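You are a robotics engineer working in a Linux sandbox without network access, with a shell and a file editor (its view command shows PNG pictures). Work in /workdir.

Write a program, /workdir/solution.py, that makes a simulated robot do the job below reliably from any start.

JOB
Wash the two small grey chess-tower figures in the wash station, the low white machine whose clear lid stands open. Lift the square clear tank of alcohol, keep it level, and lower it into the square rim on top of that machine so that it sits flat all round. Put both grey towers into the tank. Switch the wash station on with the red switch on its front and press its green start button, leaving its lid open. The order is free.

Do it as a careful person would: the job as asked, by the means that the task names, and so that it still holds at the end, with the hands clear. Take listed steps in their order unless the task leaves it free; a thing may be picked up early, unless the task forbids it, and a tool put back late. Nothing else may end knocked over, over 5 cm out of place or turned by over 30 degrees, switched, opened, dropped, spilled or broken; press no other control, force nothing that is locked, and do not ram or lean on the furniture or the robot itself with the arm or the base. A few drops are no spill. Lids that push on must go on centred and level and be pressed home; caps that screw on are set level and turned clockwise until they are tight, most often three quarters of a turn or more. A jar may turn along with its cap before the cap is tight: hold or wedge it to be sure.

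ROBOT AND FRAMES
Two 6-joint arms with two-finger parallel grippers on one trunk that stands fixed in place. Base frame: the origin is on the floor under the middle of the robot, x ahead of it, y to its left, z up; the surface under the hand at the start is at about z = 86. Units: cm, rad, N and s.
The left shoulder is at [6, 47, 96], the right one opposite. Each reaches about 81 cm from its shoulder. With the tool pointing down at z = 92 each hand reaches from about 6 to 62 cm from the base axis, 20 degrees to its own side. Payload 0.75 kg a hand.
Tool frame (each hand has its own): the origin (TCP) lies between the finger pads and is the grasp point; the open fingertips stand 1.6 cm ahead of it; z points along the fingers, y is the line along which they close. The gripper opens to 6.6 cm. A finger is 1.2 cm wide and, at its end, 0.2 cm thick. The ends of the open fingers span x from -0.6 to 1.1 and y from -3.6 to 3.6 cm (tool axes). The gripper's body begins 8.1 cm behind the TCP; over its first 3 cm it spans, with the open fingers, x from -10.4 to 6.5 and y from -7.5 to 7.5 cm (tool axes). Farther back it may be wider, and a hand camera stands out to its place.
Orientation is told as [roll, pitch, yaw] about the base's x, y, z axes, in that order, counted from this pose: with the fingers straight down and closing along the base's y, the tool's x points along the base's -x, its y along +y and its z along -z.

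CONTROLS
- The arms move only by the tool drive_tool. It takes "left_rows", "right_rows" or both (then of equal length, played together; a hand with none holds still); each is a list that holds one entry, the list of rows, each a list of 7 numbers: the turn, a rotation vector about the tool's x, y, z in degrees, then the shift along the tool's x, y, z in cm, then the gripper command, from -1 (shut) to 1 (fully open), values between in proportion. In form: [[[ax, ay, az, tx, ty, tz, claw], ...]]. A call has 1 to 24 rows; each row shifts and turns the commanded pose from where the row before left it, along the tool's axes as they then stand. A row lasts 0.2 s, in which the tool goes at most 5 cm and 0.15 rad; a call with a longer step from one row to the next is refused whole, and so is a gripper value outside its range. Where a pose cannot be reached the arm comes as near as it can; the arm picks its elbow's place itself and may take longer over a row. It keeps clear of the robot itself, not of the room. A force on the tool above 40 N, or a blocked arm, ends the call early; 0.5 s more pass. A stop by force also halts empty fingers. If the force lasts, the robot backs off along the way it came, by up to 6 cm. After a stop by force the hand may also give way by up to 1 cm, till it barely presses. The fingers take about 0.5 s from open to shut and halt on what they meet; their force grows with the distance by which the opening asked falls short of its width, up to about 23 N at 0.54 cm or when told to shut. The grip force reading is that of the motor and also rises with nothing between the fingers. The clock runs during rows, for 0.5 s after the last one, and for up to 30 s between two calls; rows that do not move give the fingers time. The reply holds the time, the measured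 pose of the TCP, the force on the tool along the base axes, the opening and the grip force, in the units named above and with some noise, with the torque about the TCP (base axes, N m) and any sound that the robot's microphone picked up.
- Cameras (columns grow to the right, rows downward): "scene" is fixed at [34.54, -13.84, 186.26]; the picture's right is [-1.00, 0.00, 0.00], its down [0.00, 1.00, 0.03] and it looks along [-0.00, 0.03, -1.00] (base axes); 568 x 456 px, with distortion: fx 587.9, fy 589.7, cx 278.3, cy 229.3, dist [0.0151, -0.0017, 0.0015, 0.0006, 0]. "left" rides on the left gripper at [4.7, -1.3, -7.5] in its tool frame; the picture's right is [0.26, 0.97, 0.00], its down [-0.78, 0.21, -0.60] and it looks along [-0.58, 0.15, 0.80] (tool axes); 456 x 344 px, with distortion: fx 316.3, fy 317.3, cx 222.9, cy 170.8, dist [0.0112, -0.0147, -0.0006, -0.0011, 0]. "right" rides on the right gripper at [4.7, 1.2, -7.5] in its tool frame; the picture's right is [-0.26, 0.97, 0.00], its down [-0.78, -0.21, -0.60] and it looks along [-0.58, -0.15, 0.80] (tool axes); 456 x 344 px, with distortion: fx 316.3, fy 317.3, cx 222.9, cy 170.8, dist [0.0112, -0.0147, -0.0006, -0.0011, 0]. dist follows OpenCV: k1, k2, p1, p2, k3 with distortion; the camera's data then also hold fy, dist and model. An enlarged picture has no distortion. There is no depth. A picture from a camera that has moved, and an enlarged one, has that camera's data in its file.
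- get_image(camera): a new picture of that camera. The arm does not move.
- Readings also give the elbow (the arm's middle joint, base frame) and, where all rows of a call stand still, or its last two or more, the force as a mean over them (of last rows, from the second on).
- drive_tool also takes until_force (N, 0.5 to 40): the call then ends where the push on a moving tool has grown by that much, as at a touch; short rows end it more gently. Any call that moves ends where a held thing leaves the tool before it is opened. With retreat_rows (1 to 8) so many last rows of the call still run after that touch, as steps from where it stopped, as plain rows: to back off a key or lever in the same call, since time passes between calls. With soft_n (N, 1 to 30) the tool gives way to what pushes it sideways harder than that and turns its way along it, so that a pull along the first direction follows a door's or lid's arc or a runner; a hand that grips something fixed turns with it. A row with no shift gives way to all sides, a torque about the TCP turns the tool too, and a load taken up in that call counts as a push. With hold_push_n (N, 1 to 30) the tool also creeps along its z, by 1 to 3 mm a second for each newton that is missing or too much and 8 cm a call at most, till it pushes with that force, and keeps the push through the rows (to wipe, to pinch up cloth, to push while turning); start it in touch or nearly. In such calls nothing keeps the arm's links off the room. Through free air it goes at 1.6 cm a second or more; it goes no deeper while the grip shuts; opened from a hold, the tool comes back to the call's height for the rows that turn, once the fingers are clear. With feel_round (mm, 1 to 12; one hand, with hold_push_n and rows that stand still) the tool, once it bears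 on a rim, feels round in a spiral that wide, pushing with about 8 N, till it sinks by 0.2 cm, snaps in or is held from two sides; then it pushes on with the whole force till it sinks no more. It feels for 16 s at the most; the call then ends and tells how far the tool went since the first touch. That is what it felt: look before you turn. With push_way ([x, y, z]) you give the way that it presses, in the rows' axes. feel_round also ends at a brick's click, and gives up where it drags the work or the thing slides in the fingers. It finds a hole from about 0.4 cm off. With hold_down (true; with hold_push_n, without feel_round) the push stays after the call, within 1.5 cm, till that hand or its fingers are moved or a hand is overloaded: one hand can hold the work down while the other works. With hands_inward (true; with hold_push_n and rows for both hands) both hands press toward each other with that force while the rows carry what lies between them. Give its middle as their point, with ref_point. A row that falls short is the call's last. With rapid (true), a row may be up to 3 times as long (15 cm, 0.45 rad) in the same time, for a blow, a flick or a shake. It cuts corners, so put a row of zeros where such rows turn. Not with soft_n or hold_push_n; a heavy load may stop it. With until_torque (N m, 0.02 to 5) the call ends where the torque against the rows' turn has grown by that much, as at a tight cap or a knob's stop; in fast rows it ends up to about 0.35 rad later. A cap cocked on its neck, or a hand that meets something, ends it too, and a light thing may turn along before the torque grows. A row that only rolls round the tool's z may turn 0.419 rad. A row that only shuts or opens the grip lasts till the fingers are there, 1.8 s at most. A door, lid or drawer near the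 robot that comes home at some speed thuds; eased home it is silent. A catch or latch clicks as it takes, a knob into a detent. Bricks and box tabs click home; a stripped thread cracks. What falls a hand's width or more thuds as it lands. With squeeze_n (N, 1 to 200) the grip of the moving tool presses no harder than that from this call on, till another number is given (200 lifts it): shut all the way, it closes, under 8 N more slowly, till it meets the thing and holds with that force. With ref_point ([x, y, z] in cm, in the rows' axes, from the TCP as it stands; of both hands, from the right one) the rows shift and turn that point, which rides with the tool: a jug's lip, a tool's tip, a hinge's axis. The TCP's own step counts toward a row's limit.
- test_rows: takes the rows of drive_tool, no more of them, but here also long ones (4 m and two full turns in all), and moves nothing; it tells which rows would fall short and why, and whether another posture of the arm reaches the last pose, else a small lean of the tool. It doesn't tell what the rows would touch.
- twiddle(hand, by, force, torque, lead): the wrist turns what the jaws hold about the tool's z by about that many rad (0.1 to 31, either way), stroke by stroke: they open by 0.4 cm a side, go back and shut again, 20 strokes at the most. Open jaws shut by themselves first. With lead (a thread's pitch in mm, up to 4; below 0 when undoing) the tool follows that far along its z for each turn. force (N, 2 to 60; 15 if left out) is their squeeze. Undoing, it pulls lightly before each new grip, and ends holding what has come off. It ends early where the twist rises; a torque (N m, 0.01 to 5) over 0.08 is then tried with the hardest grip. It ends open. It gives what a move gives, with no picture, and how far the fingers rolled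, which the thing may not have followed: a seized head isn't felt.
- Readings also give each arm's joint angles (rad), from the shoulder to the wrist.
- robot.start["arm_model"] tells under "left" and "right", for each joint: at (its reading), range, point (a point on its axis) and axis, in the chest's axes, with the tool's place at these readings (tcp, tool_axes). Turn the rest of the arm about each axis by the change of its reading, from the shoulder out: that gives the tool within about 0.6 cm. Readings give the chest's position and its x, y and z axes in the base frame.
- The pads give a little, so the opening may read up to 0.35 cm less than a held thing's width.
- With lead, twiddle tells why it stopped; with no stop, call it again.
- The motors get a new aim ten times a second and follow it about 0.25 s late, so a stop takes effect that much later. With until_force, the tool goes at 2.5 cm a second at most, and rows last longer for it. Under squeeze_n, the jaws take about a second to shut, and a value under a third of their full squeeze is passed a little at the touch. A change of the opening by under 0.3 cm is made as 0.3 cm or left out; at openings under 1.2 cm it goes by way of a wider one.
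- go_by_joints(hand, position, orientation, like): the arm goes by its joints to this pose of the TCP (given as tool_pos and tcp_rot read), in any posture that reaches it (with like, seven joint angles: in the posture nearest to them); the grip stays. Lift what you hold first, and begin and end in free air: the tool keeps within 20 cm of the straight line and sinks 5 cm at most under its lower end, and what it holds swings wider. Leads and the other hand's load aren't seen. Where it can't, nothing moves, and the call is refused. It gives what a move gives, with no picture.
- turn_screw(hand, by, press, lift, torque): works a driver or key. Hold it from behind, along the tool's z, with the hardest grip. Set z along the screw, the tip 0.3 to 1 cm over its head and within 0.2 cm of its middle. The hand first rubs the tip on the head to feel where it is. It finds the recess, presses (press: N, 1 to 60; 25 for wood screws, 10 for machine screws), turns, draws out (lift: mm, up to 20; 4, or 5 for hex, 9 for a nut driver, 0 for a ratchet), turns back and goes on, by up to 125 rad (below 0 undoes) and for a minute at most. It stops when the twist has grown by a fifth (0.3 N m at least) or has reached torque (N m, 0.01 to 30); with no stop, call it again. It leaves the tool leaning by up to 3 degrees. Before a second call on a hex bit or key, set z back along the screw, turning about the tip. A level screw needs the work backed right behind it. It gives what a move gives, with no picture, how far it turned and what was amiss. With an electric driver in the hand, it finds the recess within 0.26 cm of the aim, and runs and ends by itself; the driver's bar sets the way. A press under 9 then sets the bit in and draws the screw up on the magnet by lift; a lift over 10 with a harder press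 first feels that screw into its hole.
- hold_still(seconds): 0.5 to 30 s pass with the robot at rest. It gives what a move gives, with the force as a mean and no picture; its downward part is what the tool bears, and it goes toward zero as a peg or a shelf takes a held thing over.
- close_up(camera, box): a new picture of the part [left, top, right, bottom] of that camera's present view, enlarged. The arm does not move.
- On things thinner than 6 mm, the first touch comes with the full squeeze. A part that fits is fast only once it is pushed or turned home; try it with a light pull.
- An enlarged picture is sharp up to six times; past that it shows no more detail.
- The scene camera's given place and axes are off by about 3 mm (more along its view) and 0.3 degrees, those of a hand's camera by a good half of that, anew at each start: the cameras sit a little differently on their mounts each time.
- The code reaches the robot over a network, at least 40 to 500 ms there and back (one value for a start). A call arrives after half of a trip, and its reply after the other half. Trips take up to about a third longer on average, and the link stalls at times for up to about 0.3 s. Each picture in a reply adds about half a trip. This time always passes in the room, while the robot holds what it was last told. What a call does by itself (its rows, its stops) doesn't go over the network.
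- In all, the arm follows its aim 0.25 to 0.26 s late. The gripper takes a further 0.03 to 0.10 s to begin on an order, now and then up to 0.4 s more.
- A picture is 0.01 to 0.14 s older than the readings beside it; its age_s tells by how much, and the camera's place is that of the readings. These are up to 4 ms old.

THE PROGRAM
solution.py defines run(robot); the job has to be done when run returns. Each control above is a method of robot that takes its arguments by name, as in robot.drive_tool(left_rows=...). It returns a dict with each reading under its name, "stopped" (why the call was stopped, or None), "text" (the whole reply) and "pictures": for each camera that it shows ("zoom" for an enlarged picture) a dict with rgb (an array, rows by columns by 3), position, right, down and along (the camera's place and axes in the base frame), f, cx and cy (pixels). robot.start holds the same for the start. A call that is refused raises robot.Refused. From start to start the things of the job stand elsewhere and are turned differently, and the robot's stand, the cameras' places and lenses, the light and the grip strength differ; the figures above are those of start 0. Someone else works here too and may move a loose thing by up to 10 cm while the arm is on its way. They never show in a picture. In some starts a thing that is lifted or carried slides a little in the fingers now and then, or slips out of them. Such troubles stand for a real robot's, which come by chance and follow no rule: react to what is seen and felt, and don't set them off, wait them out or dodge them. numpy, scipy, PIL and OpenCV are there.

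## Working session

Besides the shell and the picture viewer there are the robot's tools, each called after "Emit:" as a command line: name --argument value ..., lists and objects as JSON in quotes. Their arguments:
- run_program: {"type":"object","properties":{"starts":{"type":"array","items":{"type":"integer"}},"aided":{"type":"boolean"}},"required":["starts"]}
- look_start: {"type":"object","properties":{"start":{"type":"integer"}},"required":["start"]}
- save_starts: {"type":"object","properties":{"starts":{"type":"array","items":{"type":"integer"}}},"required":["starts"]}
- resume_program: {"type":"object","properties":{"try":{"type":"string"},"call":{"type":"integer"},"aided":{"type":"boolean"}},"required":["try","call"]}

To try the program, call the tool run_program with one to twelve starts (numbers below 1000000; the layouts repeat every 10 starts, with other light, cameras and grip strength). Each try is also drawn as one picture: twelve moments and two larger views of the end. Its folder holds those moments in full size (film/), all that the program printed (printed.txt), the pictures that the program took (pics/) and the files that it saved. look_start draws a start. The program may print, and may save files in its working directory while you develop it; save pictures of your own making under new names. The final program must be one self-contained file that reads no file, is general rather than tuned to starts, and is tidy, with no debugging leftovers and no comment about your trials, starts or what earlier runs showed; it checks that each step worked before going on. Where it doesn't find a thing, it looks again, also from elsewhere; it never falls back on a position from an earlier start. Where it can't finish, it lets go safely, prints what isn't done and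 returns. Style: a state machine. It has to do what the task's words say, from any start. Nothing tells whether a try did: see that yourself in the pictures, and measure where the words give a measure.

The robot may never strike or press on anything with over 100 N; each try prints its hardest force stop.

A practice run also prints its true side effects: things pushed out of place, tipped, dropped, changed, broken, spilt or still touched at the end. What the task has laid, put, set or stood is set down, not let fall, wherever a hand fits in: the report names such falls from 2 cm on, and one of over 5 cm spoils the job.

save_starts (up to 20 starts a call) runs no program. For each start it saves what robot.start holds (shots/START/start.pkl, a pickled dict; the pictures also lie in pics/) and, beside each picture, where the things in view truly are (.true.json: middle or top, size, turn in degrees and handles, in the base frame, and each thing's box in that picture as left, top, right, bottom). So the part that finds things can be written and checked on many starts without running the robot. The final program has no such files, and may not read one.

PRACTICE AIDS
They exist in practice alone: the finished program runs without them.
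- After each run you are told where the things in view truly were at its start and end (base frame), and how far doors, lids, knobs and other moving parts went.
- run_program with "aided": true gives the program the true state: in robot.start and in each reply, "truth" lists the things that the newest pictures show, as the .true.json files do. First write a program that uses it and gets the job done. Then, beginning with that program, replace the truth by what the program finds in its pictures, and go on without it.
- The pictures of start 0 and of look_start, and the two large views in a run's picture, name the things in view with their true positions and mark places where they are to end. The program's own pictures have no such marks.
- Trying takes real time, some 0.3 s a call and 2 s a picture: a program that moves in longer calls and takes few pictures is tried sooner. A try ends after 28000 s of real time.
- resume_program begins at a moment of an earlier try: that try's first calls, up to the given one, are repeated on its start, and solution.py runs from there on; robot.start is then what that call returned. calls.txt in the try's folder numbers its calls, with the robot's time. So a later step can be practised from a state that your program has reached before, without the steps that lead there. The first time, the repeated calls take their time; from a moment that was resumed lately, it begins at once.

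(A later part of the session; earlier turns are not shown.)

```bash
cd /workdir/dev; cat p_room.py p_scene.py p_tank.py p_panel.py p_plan.py
```

```text
# ---------------------------------------------------------------- the room

TABLE = 86.0
TANK_HALF, TANK_HEIGHT, TANK_GRID = 6.5, 10.0, 2.55
TANK = Box(Pose(), (-TANK_HALF, -TANK_HALF, 0), (TANK_HALF, TANK_HALF, TANK_HEIGHT))
TOWER = Box(Pose(), (-1.4, -1.4, 0), (1.4, 1.4, 5.3))


class Room:
    """The things that the arms keep clear of, as named lists of boxes above the table."""

    def __init__(self):
        self.things = {}

    def distance(self, points, ignore=()):
        least = points[..., 2] - (-np.inf if "table" in ignore else TABLE)
        for name, boxes in self.things.items():
            for box in boxes * (name not in ignore):
                least = np.minimum(least, box.distance(points))
        return least

    def hide(self, view, *names):
        for name in names:
            for box in self.things.get(name, []):
                view.hide(box.corners())


def station_boxes(station):
    """The body, the rim and the controls."""
    return [Box(station, (-BODY_HALF, -BODY_HALF, -BODY_HEIGHT), (BODY_HALF, BODY_HALF, 0)),
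            Box(station, (-RIM_OUT, -RIM_OUT, 0), (RIM_OUT, RIM_OUT, RIM_HEIGHT)),
            Box(station, (-12.4, -9, -4), (-BODY_HALF, 9, -2))]


def lid_boxes(station):
    return [Box(station, (BODY_HALF, -BODY_HALF, 0), (25, BODY_HALF, 24))]


def machine_boxes(body):
    """The body, the handle and the controls."""
    return [body, Box(body.pose, (-14, -4.5, 9.5), (-10, 4.5, 15.5)), Box(body.pose, (-12.4, -9.5, 2), (-10, 9.5, 4.2))]


def tank_boxes(tank):
    """The four walls."""
    return [Box(tank @ Pose(R=about(Z, 90 * k)), (TANK_HALF - 0.3, -TANK_HALF, 0), TANK.high) for k in range(4)]


# ---------------------------------------------------------------- finding things on the table

TOWER_PROFILE = [(0, 1.65), (0.6, 1.65), (1.3, 1.15), (3.7, 0.97), (3.85, 1.4), (4.55, 1.4), (4.6, 1.3), (5.25, 1.3)]
LYING = Pose((-2.4, 0, 1.65), about(Y, 93.5))
LIQUID_LEVEL, LIQUID_HALF = 7.15, 6.33
FACING=.1
GREYT=0
MACHINE_HALF = 10.3
PRINTER, CHAMBER = (Box(Pose(), (-MACHINE_HALF, -MACHINE_HALF, 0.5), (MACHINE_HALF, MACHINE_HALF, top)) for top in (30, 20))
REACHED_X, REACHED_Y = (15, 80), (-60, 60)


def ring(radius, z, count=32):
    angles = np.linspace(0, 2 * np.pi, count, endpoint=False)
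    return np.c_[radius * np.cos(angles), radius * np.sin(angles), np.full(count, z)]


def square(half, z, count=7):
    """Points round a square."""
    side = np.c_[np.linspace(-half, half, count, endpoint=False), np.full(count, half), np.full(count, z)]
    return np.vstack(Pose(R=about(Z, np.arange(4) * 90))(side))


def places(xs, ys, z, yaws=(0,)):
    """Level poses on a grid."""
    x, y, yaw = grid(xs, ys, yaws).T
    return Pose(np.c_[x, y, np.full(len(x), z)], about(Z, yaw))


def mean_at(view, image, poses, points, unseen):
    """For each pose: the mean of image over the points; those out of sight count as unseen."""
    pixels = view.pixels((view.pose.inv() @ poses)(points))
    return np.where(view.sees(pixels), view.sample(image, pixels), unseen).mean(-1)


def peaks(points, mark, least, apart, most):
    """The points with the highest marks, the best first, that lie well apart."""
    found, mark = [], mark.copy()
    while mark.max() > least and len(found) < most:
        found.append(points[mark.argmax()])
        mark[np.linalg.norm(points - found[-1], axis=1) < apart] = 0
    return found


def warmth(view, sigma=0.8):
    """How much redder than blue: high on wood, low on all that is grey or white."""
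    soft = blurred(view.rgb, sigma)
    return np.log((soft[..., 0] + 8) / (soft[..., 2] + 8))


def on_wood(view, warm):
    """A function that gives an image's usual value on the bare table."""
    pixels = view.project(places(np.arange(*REACHED_X), np.arange(*REACHED_Y), TABLE).p)
    pixels = pixels[view.sees(pixels)]
    values, light = view.sample(warm, pixels), view.sample(view.rgb[..., 1], pixels)
    pixels = pixels[(values > 0.3) & (values < 0.9) & (light > np.percentile(light, 40))]
    return lambda image: np.median(view.sample(image, pixels))


def spot_station(view):
    """Roughly: the white square of the station's size."""
    blue = blurred(view.rgb[..., 2], 1.0)
    white = np.clip(blue / np.percentile(blue, 98), 0.5, 0.85)
    poses = places(np.arange(*REACHED_X, 1.5), np.arange(*REACHED_Y, 1.5), TABLE + BODY_HEIGHT, np.arange(-45, 45, 9))
    inside = np.vstack([square(9, -0.3, 6), square(4, 0, 2)])
    mark = mean_at(view, white, poses, inside, 0.65) - mean_at(view, white, poses, square(12.5, -2, 6), 0.6)
    return poses[mark.argmax()]


def table_front(view, station):
    """The x, in the station's frame, at which the bright table top ends."""
    xs = np.arange(-45, -12, 0.5)
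    pixels = view.project(station(places(xs, np.arange(-30, 31), -BODY_HEIGHT).p)).reshape(len(xs), -1, 2)
    light, seen = np.log(view.sample(blurred(view.rgb[..., 0], 1.0), pixels) + 12), view.sees(pixels)
    rise = np.clip(light[3:] - light[:-3], -0.5, 0.5) * (seen[3:] & seen[:-3])
    return xs[np.flatnonzero(rise.mean(1) > 0.6 * rise.mean(1).max())[-1]] + 0.5


def find_machines(view, station, front):
    """Boxes round the dark machines to both sides of the station: the red printer, the amber curing chamber."""
    wood = on_wood(view, warmth(view, 1.5))
    r, g, b = (level - wood(level) for level in np.log(blurred(view.rgb, 1.0) + 8).transpose(2, 0, 1))
    red, amber = (r - g > 0.35) & (g - b < 0.3), g - b > 0.55
    dark = np.float32((g < -0.6) | amber)
    boxes = []
    for side in (1, -1):
        poses = station @ places(np.arange(front + MACHINE_HALF + 4, 16, 2), side * np.arange(22, 71, 2), -BODY_HEIGHT)
        mark = mean_at(view, 3 * dark - 2, poses, CHAMBER.skin(4), 0)
        pose = poses[mark.argmax()]
        if mark.max() > 0.04:
            shape = PRINTER if mean_at(view, np.float32(red) - amber, pose, CHAMBER.skin(0.5), 0) > 0.003 else CHAMBER
            sight = Sight(view, -dark, lambda eye: outline([shape.skin(1)], eye, 120), 0.8)
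            for reach, step, span in ((12, 1, 6), (1.5, 0.25, 2)):
                poses = pose @ places(*[np.arange(-reach, reach + 0.1, step)] * 2, 0)
                pose = poses[sight.contrast(pose, poses, span, 0).argmax()]
            boxes.append(Box(pose, shape.low - 0.4, shape.high + 0.4))
    return boxes


def grey_on_bright(view, soft):
    """An image in which grey things are dark, both against wood and against white."""
    return warmth(view, soft) + 0.4 * np.log(blurred(view.rgb[..., 1], soft) + 8)


def tank_outline(eye):
    """The liquid's edge, or the foot of a wall that faces the eye."""
    edges = Edges()
    for out in SIDES:
        facing = eye @ out > TANK_HALF + FACING * eye[2]
        middle = out * TANK_HALF if facing else out * LIQUID_HALF + Z * LIQUID_LEVEL
        edges.line(middle, np.cross(Z, out) * (LIQUID_HALF - 0.7), out)
    return edges


def spot_tank(view, station, front):
    """Roughly: the grey square of the tank's size on the table."""
    warm, light = warmth(view, 1.5), blurred(view.rgb[..., 1], 1.5)
    light /= np.percentile(light, 98)
    grey = np.clip((on_wood(view, warm)(warm) - warm) / 0.25, 0, 1) * (light > 0.2) * (light < 0.8)
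    poses = station @ places(np.arange(front + 4, 25), np.arange(-50, 51), -BODY_HEIGHT, np.arange(-45, 45, 15))
    poses = poses[np.abs(station.inv()(poses.p)[:, :2]).max(1) > BODY_HALF + TANK_HALF - 1]
    inside = np.vstack([square(5.2, LIQUID_LEVEL, 4), square(2.5, LIQUID_LEVEL, 2)])
    mark = mean_at(view, grey, poses, inside, 0.4) - 0.7 * mean_at(view, grey, poses, square(8, LIQUID_LEVEL, 5), 0.3)
    return poses[mark.argmax()] if mark.max() > 0.35 else None


def fit_tank(view, guess, spread, pivot):
    """The tank on the table, by its liquid's grey against the wood."""
    cm = view.scale_at(guess(LIQUID_LEVEL * Z))
    soft = max(0.8, 0.06 * cm)
    image = grey_on_bright(view, soft)
    return best_fit([Sight(view, image, tank_outline, 0.25)], [Sight(view, image, tank_outline, 0.015 / soft)],
                    guess, spread, pivot, cm * np.array([1.6, 0.9, 0.5, 0.3]), cm * np.array([0.6, 0.4, 0.4]), 0.85, 2)


def towers_in_tank(view, tank):
    """Their feet. A tower is a solid grey patch among the wires, between which the wood shows."""
    cm = view.scale_at(tank(LIQUID_LEVEL * Z))
    disc = cv2.getStructuringElement(cv2.MORPH_ELLIPSE, (int(1.5 * cm) | 1,) * 2)
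    solid = cv2.dilate(warmth(view, max(0.8, 0.1 * cm)), disc)
    points = tank(grid(*[np.arange(-5, 5.1, 0.25)] * 2, (6.5,)))
    warm = view.sample(solid, view.project(points))
    return [point - (6.5 - TANK_GRID) * Z for point in peaks(points, np.percentile(warm, 65) - warm, 0.1, 3.9, 2)]


def tower_outline(eye):
    return outline([np.vstack([ring(r, z) for z, r in np.linspace(low, high, 4)])
                    for low, high in zip(TOWER_PROFILE, TOWER_PROFILE[1:])], eye)


def spot_towers(view, station, front):
    """Roughly, the likeliest first: the middles of small grey things on the table."""
    warm, light = warmth(view, 1.0), blurred(view.rgb[..., 1], 1.0)
    wood = on_wood(view, warm)
    grey = np.clip((wood(warm) - warm) / 0.35, 0, 1) * (light < 1.25 * wood(light))
    xs, ys = np.arange(front + 1, 20, 0.5), np.arange(-45, 45, 0.5)
    poses = station @ places(xs, ys, 2.2 - BODY_HEIGHT)
    inside = np.vstack([ring(1.0, 0, 8), ring(0.4, 0, 4)])
    mark = mean_at(view, grey, poses, inside, 0) - mean_at(view, grey, poses, ring(3.4, 0, 16), 0.1)
    return peaks(poses.p, mark, 0.45, 3.2, 5)


def fit_tower(view, guess, spread):
    cm = view.scale_at(guess.p)
    soft = max(1.0, 0.04 * cm)
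    image = grey_on_bright(view, soft) if GREYT else warmth(view, soft)
    return best_fit([Sight(view, image, tower_outline, 0.25)], [Sight(view, image, tower_outline, 0.03 / soft)], guess,
                    spread, guess(2.5 * Z), cm * np.array([1.0, 0.5, 0.25, 0.12]), cm * np.array([0.25, 0.17, 0.17]), 0.75, 2)


def tower_at(view, spot):
    """The fit of a tower near the spot, standing or lying, or None where the outline is not a tower's."""
    place = Pose([*spot[:2], TABLE])
    fit = fit_tower(view, place, spread_of(0.7, 0.01, 0.01, 0.01))
    if fit.share < 0.85:
        lying = [fit_tower(view, place @ Pose(R=about(Z, yaw)) @ LYING, spread_of(0.7, 0.01, 0.01, 15))
                 for yaw in range(0, 360, 45)]
        fit = max([fit] + lying, key=lambda fit: fit.share)
    return fit if fit.share > 0.6 else None


# ---------------------------------------------------------------- the tank over the rim

TANK_ROUND = 0.67
FOOT_Z=0
FAR_LEVEL=7.4
FAR_HALF=6.3


def on_liquid(pose):
    """The level frame in which the liquid's surface keeps its place."""
    return Pose(pose(LIQUID_LEVEL * Z) - LIQUID_LEVEL * Z, about(Z, pose.yaw))


def far_liquid_edges(eye):
    edges = Edges()
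    for out in SIDES:
        if eye @ out < 0:
            edges.line(out * FAR_HALF + Z * FAR_LEVEL, np.cross(Z, out) * (LIQUID_HALF - 0.7), Z, 16)
    return edges


def tank_feet(eye):
    """The lower edges of the walls that face the eye."""
    edges = Edges()
    for out in SIDES:
        if eye @ out > TANK_HALF + 2:
            edges.line(out * TANK_HALF + FOOT_Z*Z, np.cross(Z, out) * (TANK_HALF - 0.8), -Z)
    return edges


def tank_uprights(eye):
    """The rounded upright edges that bound the tank's outline."""
    edges = Edges()
    for side in (1, -1):
        axes = square(TANK_HALF - TANK_ROUND, 3.6, 1)
        outs = side * unit(np.cross(Z, axes - eye))
        k = ((axes * outs).sum(1)).argmax()
        edges.line(axes[k] + TANK_ROUND * outs[k], 3.2 * Z, outs[k], 30)
    return edges


def hide_black(view):
    light = blurred(view.rgb.max(2), 0.7)
    view.free &= cv2.erode(np.uint8(light > 0.22 * np.percentile(light, 98)), np.ones((3, 3)))


def unlike_tank(view, tank):
    """From 0 where the picture has the filled tank's grey to 1 where it differs."""
    pixels = view.project(tank(grid(*[np.linspace(-5, 5, 7)] * 2, (4, 5.5, 7))))
    pixels = pixels[view.sees(pixels)]
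    light, warm = np.log(blurred(view.rgb[..., 1], 0.8) + 8), warmth(view, 1.0)
    light, warm = (image - np.median(view.sample(image, pixels)) for image in (light, warm))
    return np.clip(np.hypot(light / 0.45, warm / 0.22), 0.3, 1)


def fit_tank_over_rim(view, guess, spread):
    light = np.log(blurred(view.rgb.mean(2), 0.6) + 8)
    grey, unlike = grey_on_bright(view, 0.8), unlike_tank(view, guess)
    rough = [Sight(view, unlike, tank_uprights, 0.5), Sight(view, unlike, far_liquid_edges, 0.5, on_liquid)]
    fine = [Sight(view, light, tank_feet, 0.025), Sight(view, grey, tank_uprights, 0.03),
            Sight(view, grey, far_liquid_edges, 0.03, on_liquid)]
    return best_fit(rough, fine, guess, spread, guess(5 * Z), (12, 7, 4, 2.5), (5, 4, 3, 3), 0.85)


# ---------------------------------------------------------------- the station's controls

PANEL_BOTTOM = -4.4
SWITCH_OFF, SWITCH_TRAVEL = np.array([-11.6, 8.4, -2.9]), 1.4
SWITCH_HALF = np.array([0.7, 0.35, 0.65])
BUTTON_FACE, BUTTON_RADIUS = np.array([-11.5, -7.9, -2.9]), 1.0
RED, GREEN = 0, 1


def panel_edges(eye):
    """Where the dark front panel meets the white body."""
    edges = Edges().line(-X * PANEL_FRONT + Z * PANEL_TOP, Y * (PANEL_HALF - 0.4), Z, 40)
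    for side in (Y, -Y):
        edges.line(-X * PANEL_FRONT + side * PANEL_HALF + Z * (PANEL_TOP - 1.4), 1.1 * Z, side, 10)
    return edges


def panel_foot(eye):
    return Edges().line(-X * PANEL_FRONT + Z * PANEL_BOTTOM, Y * (PANEL_HALF - 0.4), -Z, 40)


def switch_outline(eye, slid=0.0):
    return outline([Box(Pose(SWITCH_OFF - slid * Y), -SWITCH_HALF, SWITCH_HALF).skin(0.3)], eye, 30)


def button_outline(eye):
    return outline([Pose(BUTTON_FACE, about(Y, 90))(np.vstack([ring(BUTTON_RADIUS, 0), ring(BUTTON_RADIUS, 0.7)]))], eye, 30)


def tint(view, channel):
    """How much one colour channel outweighs the others."""
    soft = np.log(blurred(view.rgb, 0.8) + 12)
    return soft[..., channel] - np.delete(soft, channel, 2).max(2)


def coloured_spot(view, channel, near, area, within=3.5):
    """The middle of the red or green spot of about this area (cm2) that lies nearest to a point, at that point's depth."""
    depth = np.linalg.norm(near - view.pose.p)
    mask = (tint(view, channel) > (0.55, 0.25)[channel]) & (view.free > 0)
    mask = cv2.morphologyEx(np.uint8(mask), cv2.MORPH_CLOSE, np.ones((7, 7), np.uint8))
    _, _, stats, middles = cv2.connectedComponentsWithStats(mask)
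    spots = view.pose.p + depth * view.rays(middles)
    size = stats[:, cv2.CC_STAT_AREA] * (depth / view.f[0]) ** 2 / area
    off = np.where((size > 0.35) & (size < 3), np.linalg.norm(spots - near, axis=1), np.inf)
    return spots[off.argmin()] if off.min() < within else None


def fit_panel(view, guess, spread, pivot):
    light = np.log(blurred(view.rgb.mean(2), 0.7) + 12)
    rough = Sight(view, light, panel_edges, 1.0)
    sights = [Sight(view, light, panel_edges, 0.1), Sight(view, light, panel_foot, 0.03), Sight(view, -tint(view, GREEN), button_outline, 0.04),Sight(view, -tint(view, RED), lambda e:switch_outline(e,SLID), 0.04)]
    return best_fit([rough], sights, guess, spread, pivot, (14, 8, 4, 2.5), (6, 4, 3, 3), 0.85)


# ---------------------------------------------------------------- choosing grasps

TOWER_HOVER, TANK_HOVER = Pose((1.7, 0, -5.5)), Pose((0, 0, -8))
ROUND_TOWER, OFF_TOWER, ROUND_WALL = 5.4, 3.8, 2.8      # openings of the fingers
WALL_GRIP = (0, 6.35, 6.5)
CARRY_HEIGHT = 5.5                                      # of the tank's bottom above the seat
DROOP = 7.3                                             # degrees by which the tank sinks in the fingers


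def leaning(heading, lean, bank=0):
    """Tool axes with the fingers pointing lean degrees off straight down toward heading, and banked sideways."""
    return about(Z, heading) @ about(X, bank) @ about(Y, -lean) @ DOWN


def comfort(arm, poses, gap, ignore=(), slack_wanted=7):
    """A mark for each pose: 0 where the arm is at ease and clear of the room, below -10 where it will not do."""
    q = arm.posture(poses)
    slack, leeway = arm.chain.slack(poses.nudged(-arm.drift.at(q))), arm.chain.leeway(q)
    mark = -0.2 * np.maximum(slack_wanted - slack, 0) ** 2 - 20 * np.maximum(0.15 - leeway, 0) - 0.3 * np.abs(q[..., 3])
    usable = (slack > 2.5) & (leeway > 0.05)
    clearance = np.zeros(usable.shape)
    clearance[usable] = arm.clearance(q[usable], gap, ignore) if usable.any() else 0
    return mark - 2 * np.maximum(2.2 - clearance, 0) ** 2 - 100 * ~usable


def best_of(mark, what):
    if mark.max() < -10:
        raise Trouble(f"no way to {what}")
    return mark.argmax()


class Pick:
    """The best grasp of a tower that stands or lies, among these leans and banks of the hand."""

    def __init__(self, arm, tower, leans, banks):
        if tower.tilt < 45:
            heading, lean, bank = grid(np.arange(-180, 180, 10), leans, banks).T
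            poses = Pose(tower(4.5 * Z), leaning(heading, lean, bank))
        else:
            along = np.degrees(np.arctan2(tower.R[1, 2], tower.R[0, 2]))
            heading, lean, bank = grid(along + grid((0, 180), (-12, 0, 12)).sum(1), np.clip(leans, -10, 30), (0,)).T
            poses = Pose(tower(2.5 * Z), leaning(heading, lean)) @ Pose(-0.7 * Z)
        mark = np.minimum(comfort(arm, poses, ROUND_TOWER, ["table"]), comfort(arm, poses @ TOWER_HOVER, FULL_GAP))
        mark -= 0.02 * np.abs(lean - 5) + 0.06 * np.abs(bank) + 3 * np.abs(poses.R[:, :, 1] @ tower.R[:, 2]) * (tower.tilt > 45)
        k = mark.argmax()
        self.arm, self.mark, self.pose, self.lean, self.bank = arm, mark[k], poses[k], lean[k], bank[k]
        self.height = self.pose.p[2] - TABLE

    def over(self, spots, headings, reliefs):
        """Tool poses that set the tower on the spots, tipped by the reliefs at the most, and a mark for that."""
        k, heading, relief = grid(np.arange(len(spots)), headings, reliefs).T
        poses = Pose(spots[k.astype(int)] + self.height * Z, leaning(heading, self.lean + relief, self.bank / 2))
        return poses, -0.06 * np.abs(relief)


def plan_relay(pick, taker, station, front):
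    """Where the tower goes on the table, so that the other arm can take it."""
    spots = station(grid(np.arange(front + 3, -BODY_HALF - 4.5, 1.5), np.arange(-12, 21, 2), (-BODY_HEIGHT,)))
    poses, mark = pick.over(spots, np.arange(-110, 1, 15), (-8, 0, 8))
    heading = np.degrees(np.arctan2(*(poses.p - taker.chain.shoulder)[:, 1::-1].T))
    mark += comfort(pick.arm, poses, ROUND_TOWER, ["table"])
    mark += 2 * comfort(taker, Pose(poses.p, leaning(heading, 10)), FULL_GAP, ["table"])
    return poses[best_of(mark, "pass the tower on")]


def plan_dunk(pick, tank):
    """Where the tower goes in the tank: on the wire grid, away from the side walls by which the tank is lifted."""
    spots = tank(grid((2.8, 2.3, -2.3, -2.8), (0,), (TANK_GRID + 0.3,)))
    poses, mark = pick.over(spots, tank.yaw + np.array([0, -15, 15]), (-16, -8, 0, 8))
    mark += np.minimum(comfort(pick.arm, poses, OFF_TOWER), comfort(pick.arm, poses.shifted(10 * Z), OFF_TOWER))
    return poses[best_of(mark + 0.02 * (poses.p - tank.p) @ tank.R[:, 0], "reach into the tank")]


def plan_wall_grip(arm, tank, station):
    """The tool's pose in the tank's frame, and the tank's pose on the seat."""
    wall, way, lean, quarter = grid(np.arange(4) * 90, (0, 180), (10, 16, 23, 30), np.arange(4) * 90).T
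    grips = Pose(R=about(Z, wall)) @ Pose(WALL_GRIP, leaning(way, lean))
    seats = station @ Pose(R=about(Z, quarter))
    first, last = tank @ grips, seats @ grips
    swing = wrapped(seats.yaw - tank.yaw, 360)
    mark = np.min([comfort(arm, poses, gap, ["tank"], slack) for poses, gap, slack in (
        (first, ROUND_WALL, 9), (first @ TANK_HOVER, FULL_GAP, 6), (first.shifted(12 * Z), 0, 9),
        (last, ROUND_WALL, 9), (last.shifted(CARRY_HEIGHT * Z), 0, 9))], 0)
    unwinds = np.abs(arm.posture(last)[:, 5] - arm.posture(first)[:, 5]) > 2.6
    k = best_of(mark - 0.04 * np.abs(lean - 16) - 0.004 * np.abs(swing) - 20 * unwinds, "carry the tank to the seat")
    return grips[k], seats[k]


def plan_carry(room, start, end):
    """The tank's poses from start to end, bowed toward the robot where the lid or a machine is near."""
    s = np.linspace(0, 1, 37)[:, None]
    move = end.minus(start)
    ways = [start.nudged(move * s - bow * np.sin(np.pi * s) * np.r_[X, 0, 0, 0]) for bow in (0, 2, 4, 7)]
    spare = [min(room.distance(way(TANK.skin(2))).min(), 2.0) for way in ways]
    return ways[np.argmax(spare)]
```

```bash
cd /workdir/dev; cat dv.py x_log.py x_base.py e9.py c9.py c14.py c16.py mont.py
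```

```text
import sys,pickle,json,glob,time
sys.path.insert(0,'/workdir/dev')
from mont import mont
def load(*parts):
    for p in parts: exec(compile(open(f'/workdir/dev/p_{p}.py').read(),p,'exec'),globals())
import os;load(*[p for p in 'head geom edge station arm room scene tank panel plan'.split() if os.path.exists(f'/workdir/dev/p_{p}.py')])
np.set_printoptions(precision=2,suppress=True,linewidth=200)
R0=np.diag([-1.,1.,-1.])
def tool_of(r,side): return Pose(r[side+'_tool_pos'],Rotation.from_euler('xyz',r[side+'_tcp_rot']).as_matrix()@R0)
def show(view,fits,s=1.5,txt=''):
    im=cv2.resize(np.uint8(view.rgb[:,:,::-1]*np.where(view.free,1,.6)[...,None]),None,fx=s,fy=s,interpolation=cv2.INTER_CUBIC)
    for f in fits:
        px=np.vstack([view.project(g.frame(f.pose)(g.found.points))+(0 if g.view is view else 1e4) for g in f.sights])
        for u,h,v in zip(px,f.hit,f.visible):
            if v:cv2.circle(im,tuple(np.int32(((u+.5)*s-.5)*16)),16,(0,200,0) if h else (0,0,255),-1,cv2.LINE_AA,4)
    cv2.putText(im,txt,(3,im.shape[0]-6),0,.5,(0,255,255),1)
    return im
def openmask(v,side):
    for poly in ([(0,165),(122,114),(145,145),(100,344),(0,344)],[(318,64),(456,70),(456,344),(450,344),(318,106)]):
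        P=np.array(poly)
        if side=='left':P=np.stack([446-P[:,0],P[:,1]],1);P[P[:,0]==446,0]=456
        cv2.fillPoly(v.free,[np.int32(P)],0)
ST={0:(51,-8),1:(51,-8),2:(51,-8),4:(51,-8),7:(51,-8),3:(46,-3),5:(46,-8),8:(46,-8),6:(56,-13),9:(51,-13)}
TW={0:[(32.7,16),(37.3,6.9)],1:[(34.6,5.7),(48.7,15.4)],2:[(35.9,-6.7),(37,14.6)],3:[(30.2,4.6),(41.9,11.9)],4:[(31.9,-3.3),(51.8,8.5)],5:[(32.1,10.8),(50.3,10.4)],6:[(42.4,5.2),(56.3,3.9)],7:[(32,-4.5),(36,14.8)],8:[(28.2,15),(56.3,11.5)],9:[(44.7,10.4),(51.5,2.5)]}
def shot(i): return pickle.load(open(f'/workdir/shots/{i}/start.pkl','rb'))
def bgr(v,s=1,gain=1): return cv2.resize(np.uint8(np.clip(v.rgb[:,:,::-1]*gain,0,255)),None,fx=s,fy=s,interpolation=cv2.INTER_CUBIC)
def line(im,v,a,b,s=1,col=(0,255,0)):
    u=v.project(np.linspace(a,b,8));cv2.polylines(im,[np.int32(((u+.5)*s-.5)*16)],False,col,1,cv2.LINE_AA,4)
def dot(im,v,p,s=1,col=(0,255,0),r=1.2):
    for u in v.project(np.reshape(p,(-1,3))):cv2.circle(im,tuple(np.int32(((u+.5)*s-.5)*16).tolist()),int(r*16),col,-1,cv2.LINE_AA,4)
def wire(im,v,box,s=1,col=(0,255,0)):
    c=box.corners()
    for i in range(8):
        for k in(1,2,4):
            if not i&k:line(im,v,c[i],c[i|k],s,col)
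def logof(run): return pickle.load(open(glob.glob(f'/workdir/runs/{run}*/log.pkl')[0],'rb'))['LOG']
def pics(L,tags=None,cam=None):
    return [l for l in L if l['r'].get('pictures') and (tags is None or l['tag'] in tags) and (cam is None or l['kw'].get('camera') in cam)]
def view_of(l): return View(list(l['r']['pictures'].values())[0])
def sheet(P,cols=4,w=456,gain=1.2):
    ims=[]
    for l in P:
        im=bgr(view_of(l),1,gain);cv2.putText(im,f"{l['n']} {l['tag']}",(3,14),0,.5,(0,255,255),1);ims.append(im)
    mont(ims,'/workdir/dev/m.png',cols,w)


import pickle
np.set_printoptions(precision=2, suppress=True, linewidth=200)
LOG = []
class Spy:
    def __init__(s, robot):
        s.robot = robot; s.start = robot.start; s.Refused = robot.Refused; s.tag = ''; s.last = robot.start; s.truth = {t['name']: t for t in robot.start.get('truth', [])}; s.known = {}; s.n = 0
    def __getattr__(s, name):
        def call(**kw):
            r = getattr(s.robot, name)(**kw); s.n += 1
            if 'left_tool_pos' in r: s.last = {k: v for k, v in r.items() if k not in ('pictures', 'truth')}
            LOG.append(dict(tag=s.tag, call=name, kw=kw, r=r, last=s.last, n=s.n))
            ex = [l for l in r['text'].split('\n') if l and not l.startswith(('t:', 'left_', 'right_', 'chest', 'right joints', 'left joints', 'stops so far'))]
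            if name == 'drive_tool' and (ex or r['stopped']): print('   !', s.n, s.tag, r['t'], r['stopped'], ex)
            if r.get('pictures'):
                for t in r.get('truth', []):
                    s.truth[t['name']] = t
                    now = (t.get('centre'), t.get('tilt'), t.get('yaw') if 'tank' in t['name'] else 0, t.get('now'))
                    if 'car' not in t['name'] and s.known.setdefault(t['name'], now) != now: print('   *', s.n, s.tag, t['name'], now); s.known[t['name']] = now
            return r
        return call
    def dump(s): pickle.dump(dict(LOG=LOG, start=s.start), open('log.pkl', 'wb'))
def state(a, tag=''):
    r = a.reply; e = a.reading.minus(a.aim)
    print(tag, a.side, 't', r['t'], 'at', a.pose.p, 'lag', e[:3], np.degrees(e[3:]), 'F', r[a.side + '_contact_force'], 'gap', a.gap, r[a.side + '_grip_force'], 'slack %.1f' % a.chain.slack(a.reading))
def openmask(v,side):
    for poly in ([(0,165),(122,114),(145,145),(100,344),(0,344)],[(318,64),(456,70),(456,344),(450,344),(318,106)]):
        P=np.array(poly)
        if side=='left':P=np.stack([446-P[:,0],P[:,1]],1);P[P[:,0]==446,0]=456
        cv2.fillPoly(v.free,[np.int32(P)],0)
def box_of(v,P,m=10):
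    u=v.project(P);return [int(x) for x in [*np.maximum(u.min(0)-m,0),*np.minimum(u.max(0)+m,v.size)]]
def look_pose(arm,eye,target,pixel):
    v=View(arm.robot.start['pictures'][arm.side]);T0=Pose(arm.robot.start[arm.side+'_tool_pos'],Rotation.from_euler('xyz',arm.robot.start[arm.side+'_tcp_rot']).as_matrix()@DOWN)
    d=T0.R.T@v.rays(np.array(pixel,float));e=T0.inv()(v.pose.p);w=unit(np.array(target)-eye)
    R=Rotation.align_vectors([w,unit(np.cross(Z,w))],[d,Y],weights=[np.inf,1])[0].as_matrix()
    return Pose(eye-R@e,R)
import sys,io
OUT=[]
def print(*a):OUT.append(' '.join(str(x) for x in a)+'\n')
def run(robot):
    robot=Spy(robot)
    try: work(robot)
    except Trouble as e: print('TROUBLE',e)
    finally: robot.dump();open('notes.txt','w').write(''.join(OUT));sys.stdout.write(''.join(l[:150].rstrip()+'\n' for l in OUT if l.startswith(('MOVED','TROUBLE','SLIP','   !'))))
def work(robot):
    T=robot.truth;S=Pose([*T.get('wash station',{'centre':[51,-8]})['centre'][:2],92]);room=Room()
    room.things=dict(station=station_boxes(S),lid=[Box(S,(10.5,-10.5,0),(25,10.5,24))],printer=[Box(S,(-11,-62,-6),(11,-32,24)),Box(S,(-14.5,-46,7),(-10,-39,9))],uv=[Box(S,(-11.5,27,-6),(9.5,49,0.4)),Box(S,(-10.8,27.7,0),(9.1,48.5,14)),Box(S,(-14,34,4),(-10,42,6))],controls=[Box(S,(-12.4,-9,-4),(-10,9,-2))])
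    L,R=Arm(robot,'left',room),Arm(robot,'right',room);sv=View(robot.start['pictures']['scene']) if 'scene' in robot.start['pictures'] else None
    names=['sticky tower figure','washed tower figure']
    def tag(t):robot.tag=t
    def pic(cam,box=None):
        r=robot.get_image(camera=cam) if box is None else robot.close_up(camera=cam,box=box)
        return View(list(r['pictures'].values())[0])
    def tank():
        k=T['wash tank'];return Pose(np.array(k['centre'])-[0,0,5],about(Z,wrapped(k['yaw'],90)))
    def foot(n): return np.array([*T[n]['centre'][:2],86.])
    def scene():
        pic('scene');room.things['tank']=tank_boxes(tank())
        for n in names:
            if n in T:room.things[n]=[Box(Pose(foot(n)),(-1.5,-1.5,0),(1.5,1.5,5.3))]
    def park(a):
        s=1 if a.side=='left' else -1;a.travel(Pose([20,s*36,112],leaning(-s*35,10)))
    def calib(a):
        v=pic(a.side);hide_fingers(v,a.reading,a.gap);sp=np.r_[[.6]*3,np.radians([3]*3)]
        f=fit_station(v,S,sp,a.reading.p)
        e=(S@f.pose.inv()@a.reading).minus(a.reading);print('calib',a.side,'%.2f'%f.share,f.visible.sum(),e[:3],np.degrees(e[3:]))
        if f.share>.85 and f.visible.sum()>90 and f.doubt[:3].max()<.4:a.error=e
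    def zoom(B):pic('scene',box_of(sv,B.corners(),0))
    def tankzoom():zoom(Box(tank(),(-10,-10,0),(10,10,10)))
    tag('park');park(R);park(L);scene();zoom(Box(S,(-12,-12,-6),(12,12,1)));tankzoom()
    for n in names:zoom(Box(Pose(foot(n)),(-5,-5,0),(5,5,5)))
    for a,s in((L,1),(R,-1)):
        tag('calib');a.travel(look_pose(a,S([-20,10*s,21]),S([-2,0,0]),(225,170)));calib(a);park(a)
    def choose(a,n,leans,banks):
        c=grid(np.arange(-180,180,10),leans,banks);P=Pose(foot(n)+4.5*Z,leaning(*c.T))
        m=np.minimum(comfort(a,P,5.4,[n]),comfort(a,P@HOVER,6.6,[n]))-abs(c[:,1]-5)*.02-abs(c[:,2])*.06;i=np.argmax(m);print('choose',a.side,n,c[i],m[i]);return c[i],m[i]
    def pick(a,n,c):
        if T[n]['tilt']>20:raise Trouble('lying')
        tag('hover');G=Pose(foot(n)+4.5*Z,leaning(*c));a.opening=6.6;a.travel(G@HOVER);a.reach(G@HOVER);calib(a);pic('scene')
        if np.linalg.norm(G.p-foot(n)-4.5*Z)>1.5:print('MOVED',n,G.p,foot(n));return False
        G=Pose(foot(n)+4.5*Z,G.R);a.opening=5.4;tag('around');a.reach(G);state(a,'around');pic(a.side);room.things.pop(n)
        tag('shut');a.set_fingers(0);state(a,'shut');pic(a.side);a.held=a.pose.p[2]-86;a.load=a.pose.inv()(Box(Pose(foot(n)),(-1.3,-1.3,0),(1.3,1.3,5.3)).corners());a.rel=a.pose.inv()(T[n]['centre'])
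        tag('lift');a.push(np.r_[0,0,6.,0,0,0]);state(a,'lift');return held(a,n)
    def held(a,n):
        pic(a.side);d=a.pose.inv()(T[n]['centre'])-a.rel;print('rel',d,T[n]['tilt'])
        if np.abs(d).max()>.45:print('SLIP',robot.tag,n,d,a.gap)
        if a.gap<1:a.load=np.zeros((0,3));a.set_fingers(6.6);pic(a.side);return False
        return True
    def put(a,n,P,up,wide):
        a.reach(P.shifted(up*Z));held(a,n);a.reach(P.shifted(.1*Z),step=.7);state(a,'put');held(a,n);a.set_fingers(wide);a.load=np.zeros((0,3));pic(a.side)
    for k,n in enumerate(sorted(names,key=lambda n:foot(n)[1])):
        for attempt in range(5):
            tag('survey');scene();c,m=choose(R,n,[0,10,18],[0])
            if m<-1.5:
                c,m=choose(L,n,[-10,0,10,20,30,40,50],[-20,-10,0,10,20])
                if not pick(L,n,c):park(L);continue
                o=grid(np.arange(-100,1,20),[c[1]-8,c[1],c[1]+8],np.arange(-14,9,2));P=Pose(np.c_[o[:,2]*0+S.p[0]-16,o[:,2],o[:,2]*0+86+L.held],leaning(o[:,0],o[:,1],c[2]/2));ld,L.load=L.load,L.load[:0]
                m=comfort(L,P,5.4)+comfort(R,Pose(P.p,leaning(60,8)),6.6)-abs(o[:,1]-c[1])*.1;i=np.argmax(m);print('relay',o[i],m[i]);L.load=ld
                tag('relay');L.travel(P[i].shifted(4*Z));put(L,n,P[i],3,5.4);L.reach(P[i]@HOVER,1);pic('left');park(L);continue
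            if not pick(R,n,c):park(R);continue
            tag('dunk')
            for again in range(2):
                K=tank();P=Pose(K([2.2-4.4*k,-.6,TANK_GRID+R.held]),K.R@leaning(0,min(c[1],10)));R.travel(P.shifted(9.5*Z));scene();tankzoom()
                if np.linalg.norm(tank().p-K.p)<1:break
                print('MOVED tank',K.p,tank().p)
            put(R,n,P,9,3.8);R.push(np.r_[0,0,9.,0,0,0]);R.set_fingers(6.6);pic('right');park(R);tag('dunked');scene();tankzoom();break
    O=look_pose(L,S([-25,24,20]),S([0,0,4]),(200,210));L.opening=6.6;L.travel(O);tag('empty');calib(L);v=view_of_last();v.pose=L.pose@L.reading.inv()@v.pose;lb=box_of(v,Box(S,(-8.5,-8.5,0),(8.5,8.5,14)).corners(),0);pic('left',lb)
    g=Pose([0,6.35,6.5],leaning(0,23));W=Pose(R=about(Z,90))
    for attempt in range(4):
        scene();K=tank();G=K@g
        for n in names:room.things.pop(n,0)
        tag('tanklook');R.opening=6.6;R.travel(look_pose(R,K([-15,3,27]),K([0,3,6]),(225,110)));calib(R);scene()
        for n in names:room.things.pop(n,0)
        tag('tankhover');R.travel(G@Pose([0,0,-8]));R.reach(G@Pose([0,0,-8]));pic('right');scene()
        if np.linalg.norm(tank().p-K.p)>1:print('MOVED tank',K.p,tank().p);park(R);continue
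        R.opening=2.8;R.reach(G);state(R,'around')
        tag('tankshut');R.set_fingers(0);state(R,'shut');pic('right');g0=R.gap;A=R.aim;K=tank();hold=Pose(R=about(X,-7.3))@R.pose.inv()@K
        tag('tanklift');R.push(np.r_[0,0,4,np.radians(-6.7),np.radians(-2),np.radians(-2)],.3,1);state(R,'lift');pic('right')
        R.reach(K.shifted(10.3*Z)@hold.inv(),.5,2,step=.7);state(R,'lift');pic('right');pic('left');d=R.pose.inv()(T['wash tank']['centre'])-hold(5*Z);print('rel',d,T['wash tank']['tilt'])
        if np.abs(d).max()<.8:break
        print('SLIP tank',d,g0,R.gap)
        if np.abs(d).max()<1.5:break
        R.reach(K.shifted(-d[2]*-1*Z)@hold.inv(),.5,2,step=.7);R.set_fingers(2.8);R.push(np.r_[R.pose.R@[0,0,-8],0,0,0]);park(R)
    tag('tankcarry');d=S.p-K.p;A=R.aim;mid=(R.pose@hold).p
    R.drive([A.nudged(np.r_[d[0]*s,d[1]*s,0,0,0,(np.pi/2-np.radians(K.yaw))*s],mid) for s in np.linspace(0,1,33)[1:]]);state(R,'over')
    def look():pic('left',lb);zoom(Box(S,(-12,-12,0),(12,12,10)))
    look();pic('right')
    def retruth():
        k=T['wash tank'];K=R.pose@hold;K=Pose(K.p,about(Z,wrapped(k['yaw']-K.yaw,90))@K.R);d=np.array(k['centre'])-K(5*Z);K=K.shifted(d);print('  est tilt',K.tilt,np.degrees(rotvec_of(K.R@W.R.T)),'true',k['tilt'],'shift',d)
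        if np.abs(d).max()>.7:print('SLIP tank over',d,R.gap)
        return R.pose.inv()@K
    hold=retruth();tag('level');R.reach(S.shifted(2.4*Z)@W@hold.inv(),step=.5,degrees=1);state(R,'level');look();hold=retruth()
    tag('ready');R.reach(S.nudged(np.r_[-.3,-.3,2.1,np.radians([-2.5,2.5,0])])@W@hold.inv(),step=.5,degrees=1);state(R,'ready');look()
    tag('dip');R.push(np.r_[0,0,-1.,0,0,0],.2);look();R.push(np.r_[0,0,-1.,0,0,0],.2);state(R,'dip');look()
    tag('push');R.push(np.r_[.6,.6,0,0,0,0],.15);state(R,'push');look()
    E=S@W@(Pose(R=about(X,7.3))@hold).inv();E=Pose([*R.aim.p[:2],E.p[2]-R.error[2]],turn(-R.error[3:])@E.R);tag('down');R.push(E.minus(R.aim),.25,1);state(R,'down');look()
    R.set_fingers(2.8);R.push(np.r_[R.pose.R@[0,0,-8],0,0,0]);room.things['tank']=tank_boxes(S);R.opening=6.6;park(R);tag('clear');look();park(L)
    fb=Box(S,(-14,-11,-6),(-9,11,0))
    tag('switch');P=Pose(S([-12.7,10.6,-2.1]),leaning(0,40));R.travel(P@Pose([1,-2,-7]));R.reach(P@Pose([1,-2,-7]));calib(R);R.reach(P@Pose([0,0,-4]));pic('right');R.set_fingers(0);R.reach(P);state(R,'switch');pic('right')
    for i in range(6):
        R.push(np.r_[0,-.7,0,0,0,0],.3);state(R,'slide');pic('right')
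        if T['wash station power switch']['now']>1.35:break
    R.reach(P);R.reach(P@Pose([0,0,-6]),1);R.set_fingers(6.6);pic('right');zoom(fb)
    tag('button');P=Pose(S([-14.1,-7.9,-2.05]),leaning(0,40));R.reach(P@Pose([1,0,-6]));calib(R);R.reach(P@Pose([0,0,-3]));pic('right');R.set_fingers(0);R.reach(P);state(R,'button');pic('right')
    for i in range(6):
        R.push(np.r_[.6,0,0,0,0,0],.3);state(R,'press');pic('right')
        if T['wash station start button']['now']>.27:break
    R.reach(P);R.reach(P@Pose([3,0,-8]),1);R.set_fingers(6.6);tag('end');pic('right');zoom(fb);R.travel(Pose(S([-18,0,2]),leaning(0,40)));pic('right');park(R);look();look()
def view_of_last():return View(list(LOG[-1]['r']['pictures'].values())[0])
from dv import *
import dv
def scene_view(st):
    v=View(st['pictures']['scene'])
    for side in('left','right'):
        T=tool_of(st,side);[v.hide(T(b.corners()),4) for b in HAND_PARTS]
        ch=Chain(st,side);B=ch.bones(ch.solve(T))
        for a,b in zip(B,B[1:]):v.hide(np.vstack([a+4.5*np.r_[np.eye(3),-np.eye(3)],b+4.5*np.r_[np.eye(3),-np.eye(3)]]))
    return v
if __name__=='__main__':
  for i in range(20):
    st=shot(i);v=scene_view(st)
    G=Pose([*ST[i%10],92]);S=fit_station(v,G,spread_of(1,.01,.01,1),G.p,.3).pose;fr=table_front(v,S)
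    t0=time.time();M=find_machines(v,S,fr);print(i,[(S.inv()(m.pose.p)[:2],m.high[2].round()) for m in M],round(time.time()-t0,1))
from dv import *
import dv,copy
def data():
    for run,tag,d,S,t in pickle.load(open('rim.pkl','rb')):
        v=View.__new__(View);v.__dict__.update(d);v.pose=Pose(*d['pose']);yield run,tag,v,Pose(*S),t
def prep(v,S,G):
    f=fit_station(v,S,spread_of(.25,.25,.6,.6),v.pose.p,.5,Box(S.inv()@G,(-6.5,-6.5,0),(6.5,6.5,10)));v.pose=S@f.pose.inv()@v.pose;hide_black(v)
    for k in(1,2):v.hide(Box(S@Pose(R=about(Z,90*k)),(RIM_IN,-RIM_OUT,0),(RIM_OUT,RIM_OUT,RIM_HEIGHT)).corners())
    return f
if __name__=='__main__':
  ims=[];rng=np.random.default_rng(int(sys.argv[1]) if len(sys.argv)>1 else 0)
  for i,(run,tag,v,S,t) in enumerate(data()):
    if t['tilt']>8 or tag=='end':continue
    dv.FAR_LEVEL=7.35 if run=='011' else 7.08
    K=Pose(np.array(t['centre'])-[0,0,5],about(Z,wrapped(t['yaw'],90)));G=K.nudged(rng.normal(size=6)*spread_of(.4,.4,1.5,1.5));vs=[]
    g=prep(v,S,G);f=fit_tank_over_rim(v,G,spread_of(.5,.5,2,2));n=np.cumsum([len(s.pixels) for s in f.sights])[:-1]
    print(i,run[-1],tag[:5],'st %.2f %d'%(g.share,g.visible.sum()),'%.2f'%f.share,[int(h.sum()) for h in np.split(f.hit,n)],f.pose(5*Z)-t['centre'],np.degrees(rotvec_of(f.pose.R@K.R.T)).round(1),'tilt',t['tilt'],'z',round(t['centre'][2]-97,1),[round(float(np.median(m[h])),1) if h.any() else None for m,h in zip(np.split(f.miss,n),np.split(f.hit,n))])
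    ims+=[cv2.convertScaleAbs(show(v,[f],1.5,str(i)),alpha=1.3)]
  mont([ims[int(k)] for k in sys.argv[2:]] or ims[::4],'m.png',3,620)
from dv import *
import dv
from c9 import scene_view
C=[]
for i in range(20):
    st=shot(i);v=scene_view(st);G=Pose([*ST[i%10],92]);S=fit_station(v,G,spread_of(1,.01,.01,1),G.p,.3).pose;fr=table_front(v,S);K=spot_tank(v,S,fr);C.append((v,S,K))
for dv.FACING in(0,.1,.2,9):
    R=[]
    for v,S,K in C:
        f=fit_tank(v,K,spread_of(1,.01,.01,6),K.p);R.append([*(S.inv()(f.pose.p)[:2]-[-4,-21]),wrapped(f.pose.yaw,90),f.share])
    R=np.array(R);print(dv.FACING,np.median(R,0),np.sort(abs(R),0)[[10,-3,-2],:3].T.ravel(),np.sort(R[:,3])[:4])
L=logof('011');P={l['n']:l for l in pics(L)};P8={l['n']:l for l in pics(logof('008'))}
for dv.FACING in(.1,9):
  for l,i in((P[5],9),(P[67],9),(P[123],9),(P8[5],4),(P8[95],4)):
    v=view_of(l);K=Pose([ST[i][0]-4,ST[i][1]-21,86]);f=fit_tank(v,K,spread_of(1,.01,.01,6),K.p);print(f.share.round(2),f.pose.minus(K)[:2],[f.pose.inv()(p)[:2] for p in towers_in_tank(v,f.pose)])
for dv.GREYT in(0,1):
  for l,i,sp in((P[6],9,None),(P[7],9,None),(P[5],9,(58.5,-36)),(P8[95],4,(58.5,-31))):
    v=view_of(l);sp=sp or min(TW[i],key=lambda p:np.linalg.norm(v.project(np.array([[*p,88]]))[0]-v.size/2));t0=time.time();place=Pose([*sp,86])
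    print('%.2f'%fit_tower(v,place,spread_of(.7,.01,.01,.01)).share,np.array([fit_tower(v, place @ Pose(R=about(Z, yaw)) @ LYING, spread_of(0.7, 0.01, 0.01, 15)).share for yaw in range(0,360,45)]),round(time.time()-t0,1))
import sys,cv2,numpy as np
def mont(files,out,cols=3,w=None):
    ims=[cv2.imread(f) if isinstance(f,str) else f for f in files]
    if w: ims=[cv2.resize(i,(w,int(i.shape[0]*w/i.shape[1])),interpolation=cv2.INTER_AREA if w<i.shape[1] else cv2.INTER_CUBIC) for i in ims]
    H=max(i.shape[0] for i in ims);W=max(i.shape[1] for i in ims)
    rows=(len(ims)+cols-1)//cols
    m=np.zeros((rows*H,cols*W,3),np.uint8)
    for k,i in enumerate(ims):
        i=i.copy()
        if isinstance(files[k],str): cv2.putText(i,files[k].split('/')[-1][:-4],(3,14),0,0.45,(0,255,255),1)
        m[k//cols*H:k//cols*H+i.shape[0],k%cols*W:k%cols*W+i.shape[1]]=i
    cv2.imwrite(out,m)
if __name__=='__main__':
    mont(sys.argv[3:],'/workdir/dev/m.png',int(sys.argv[1]),int(sys.argv[2]) or None)
```

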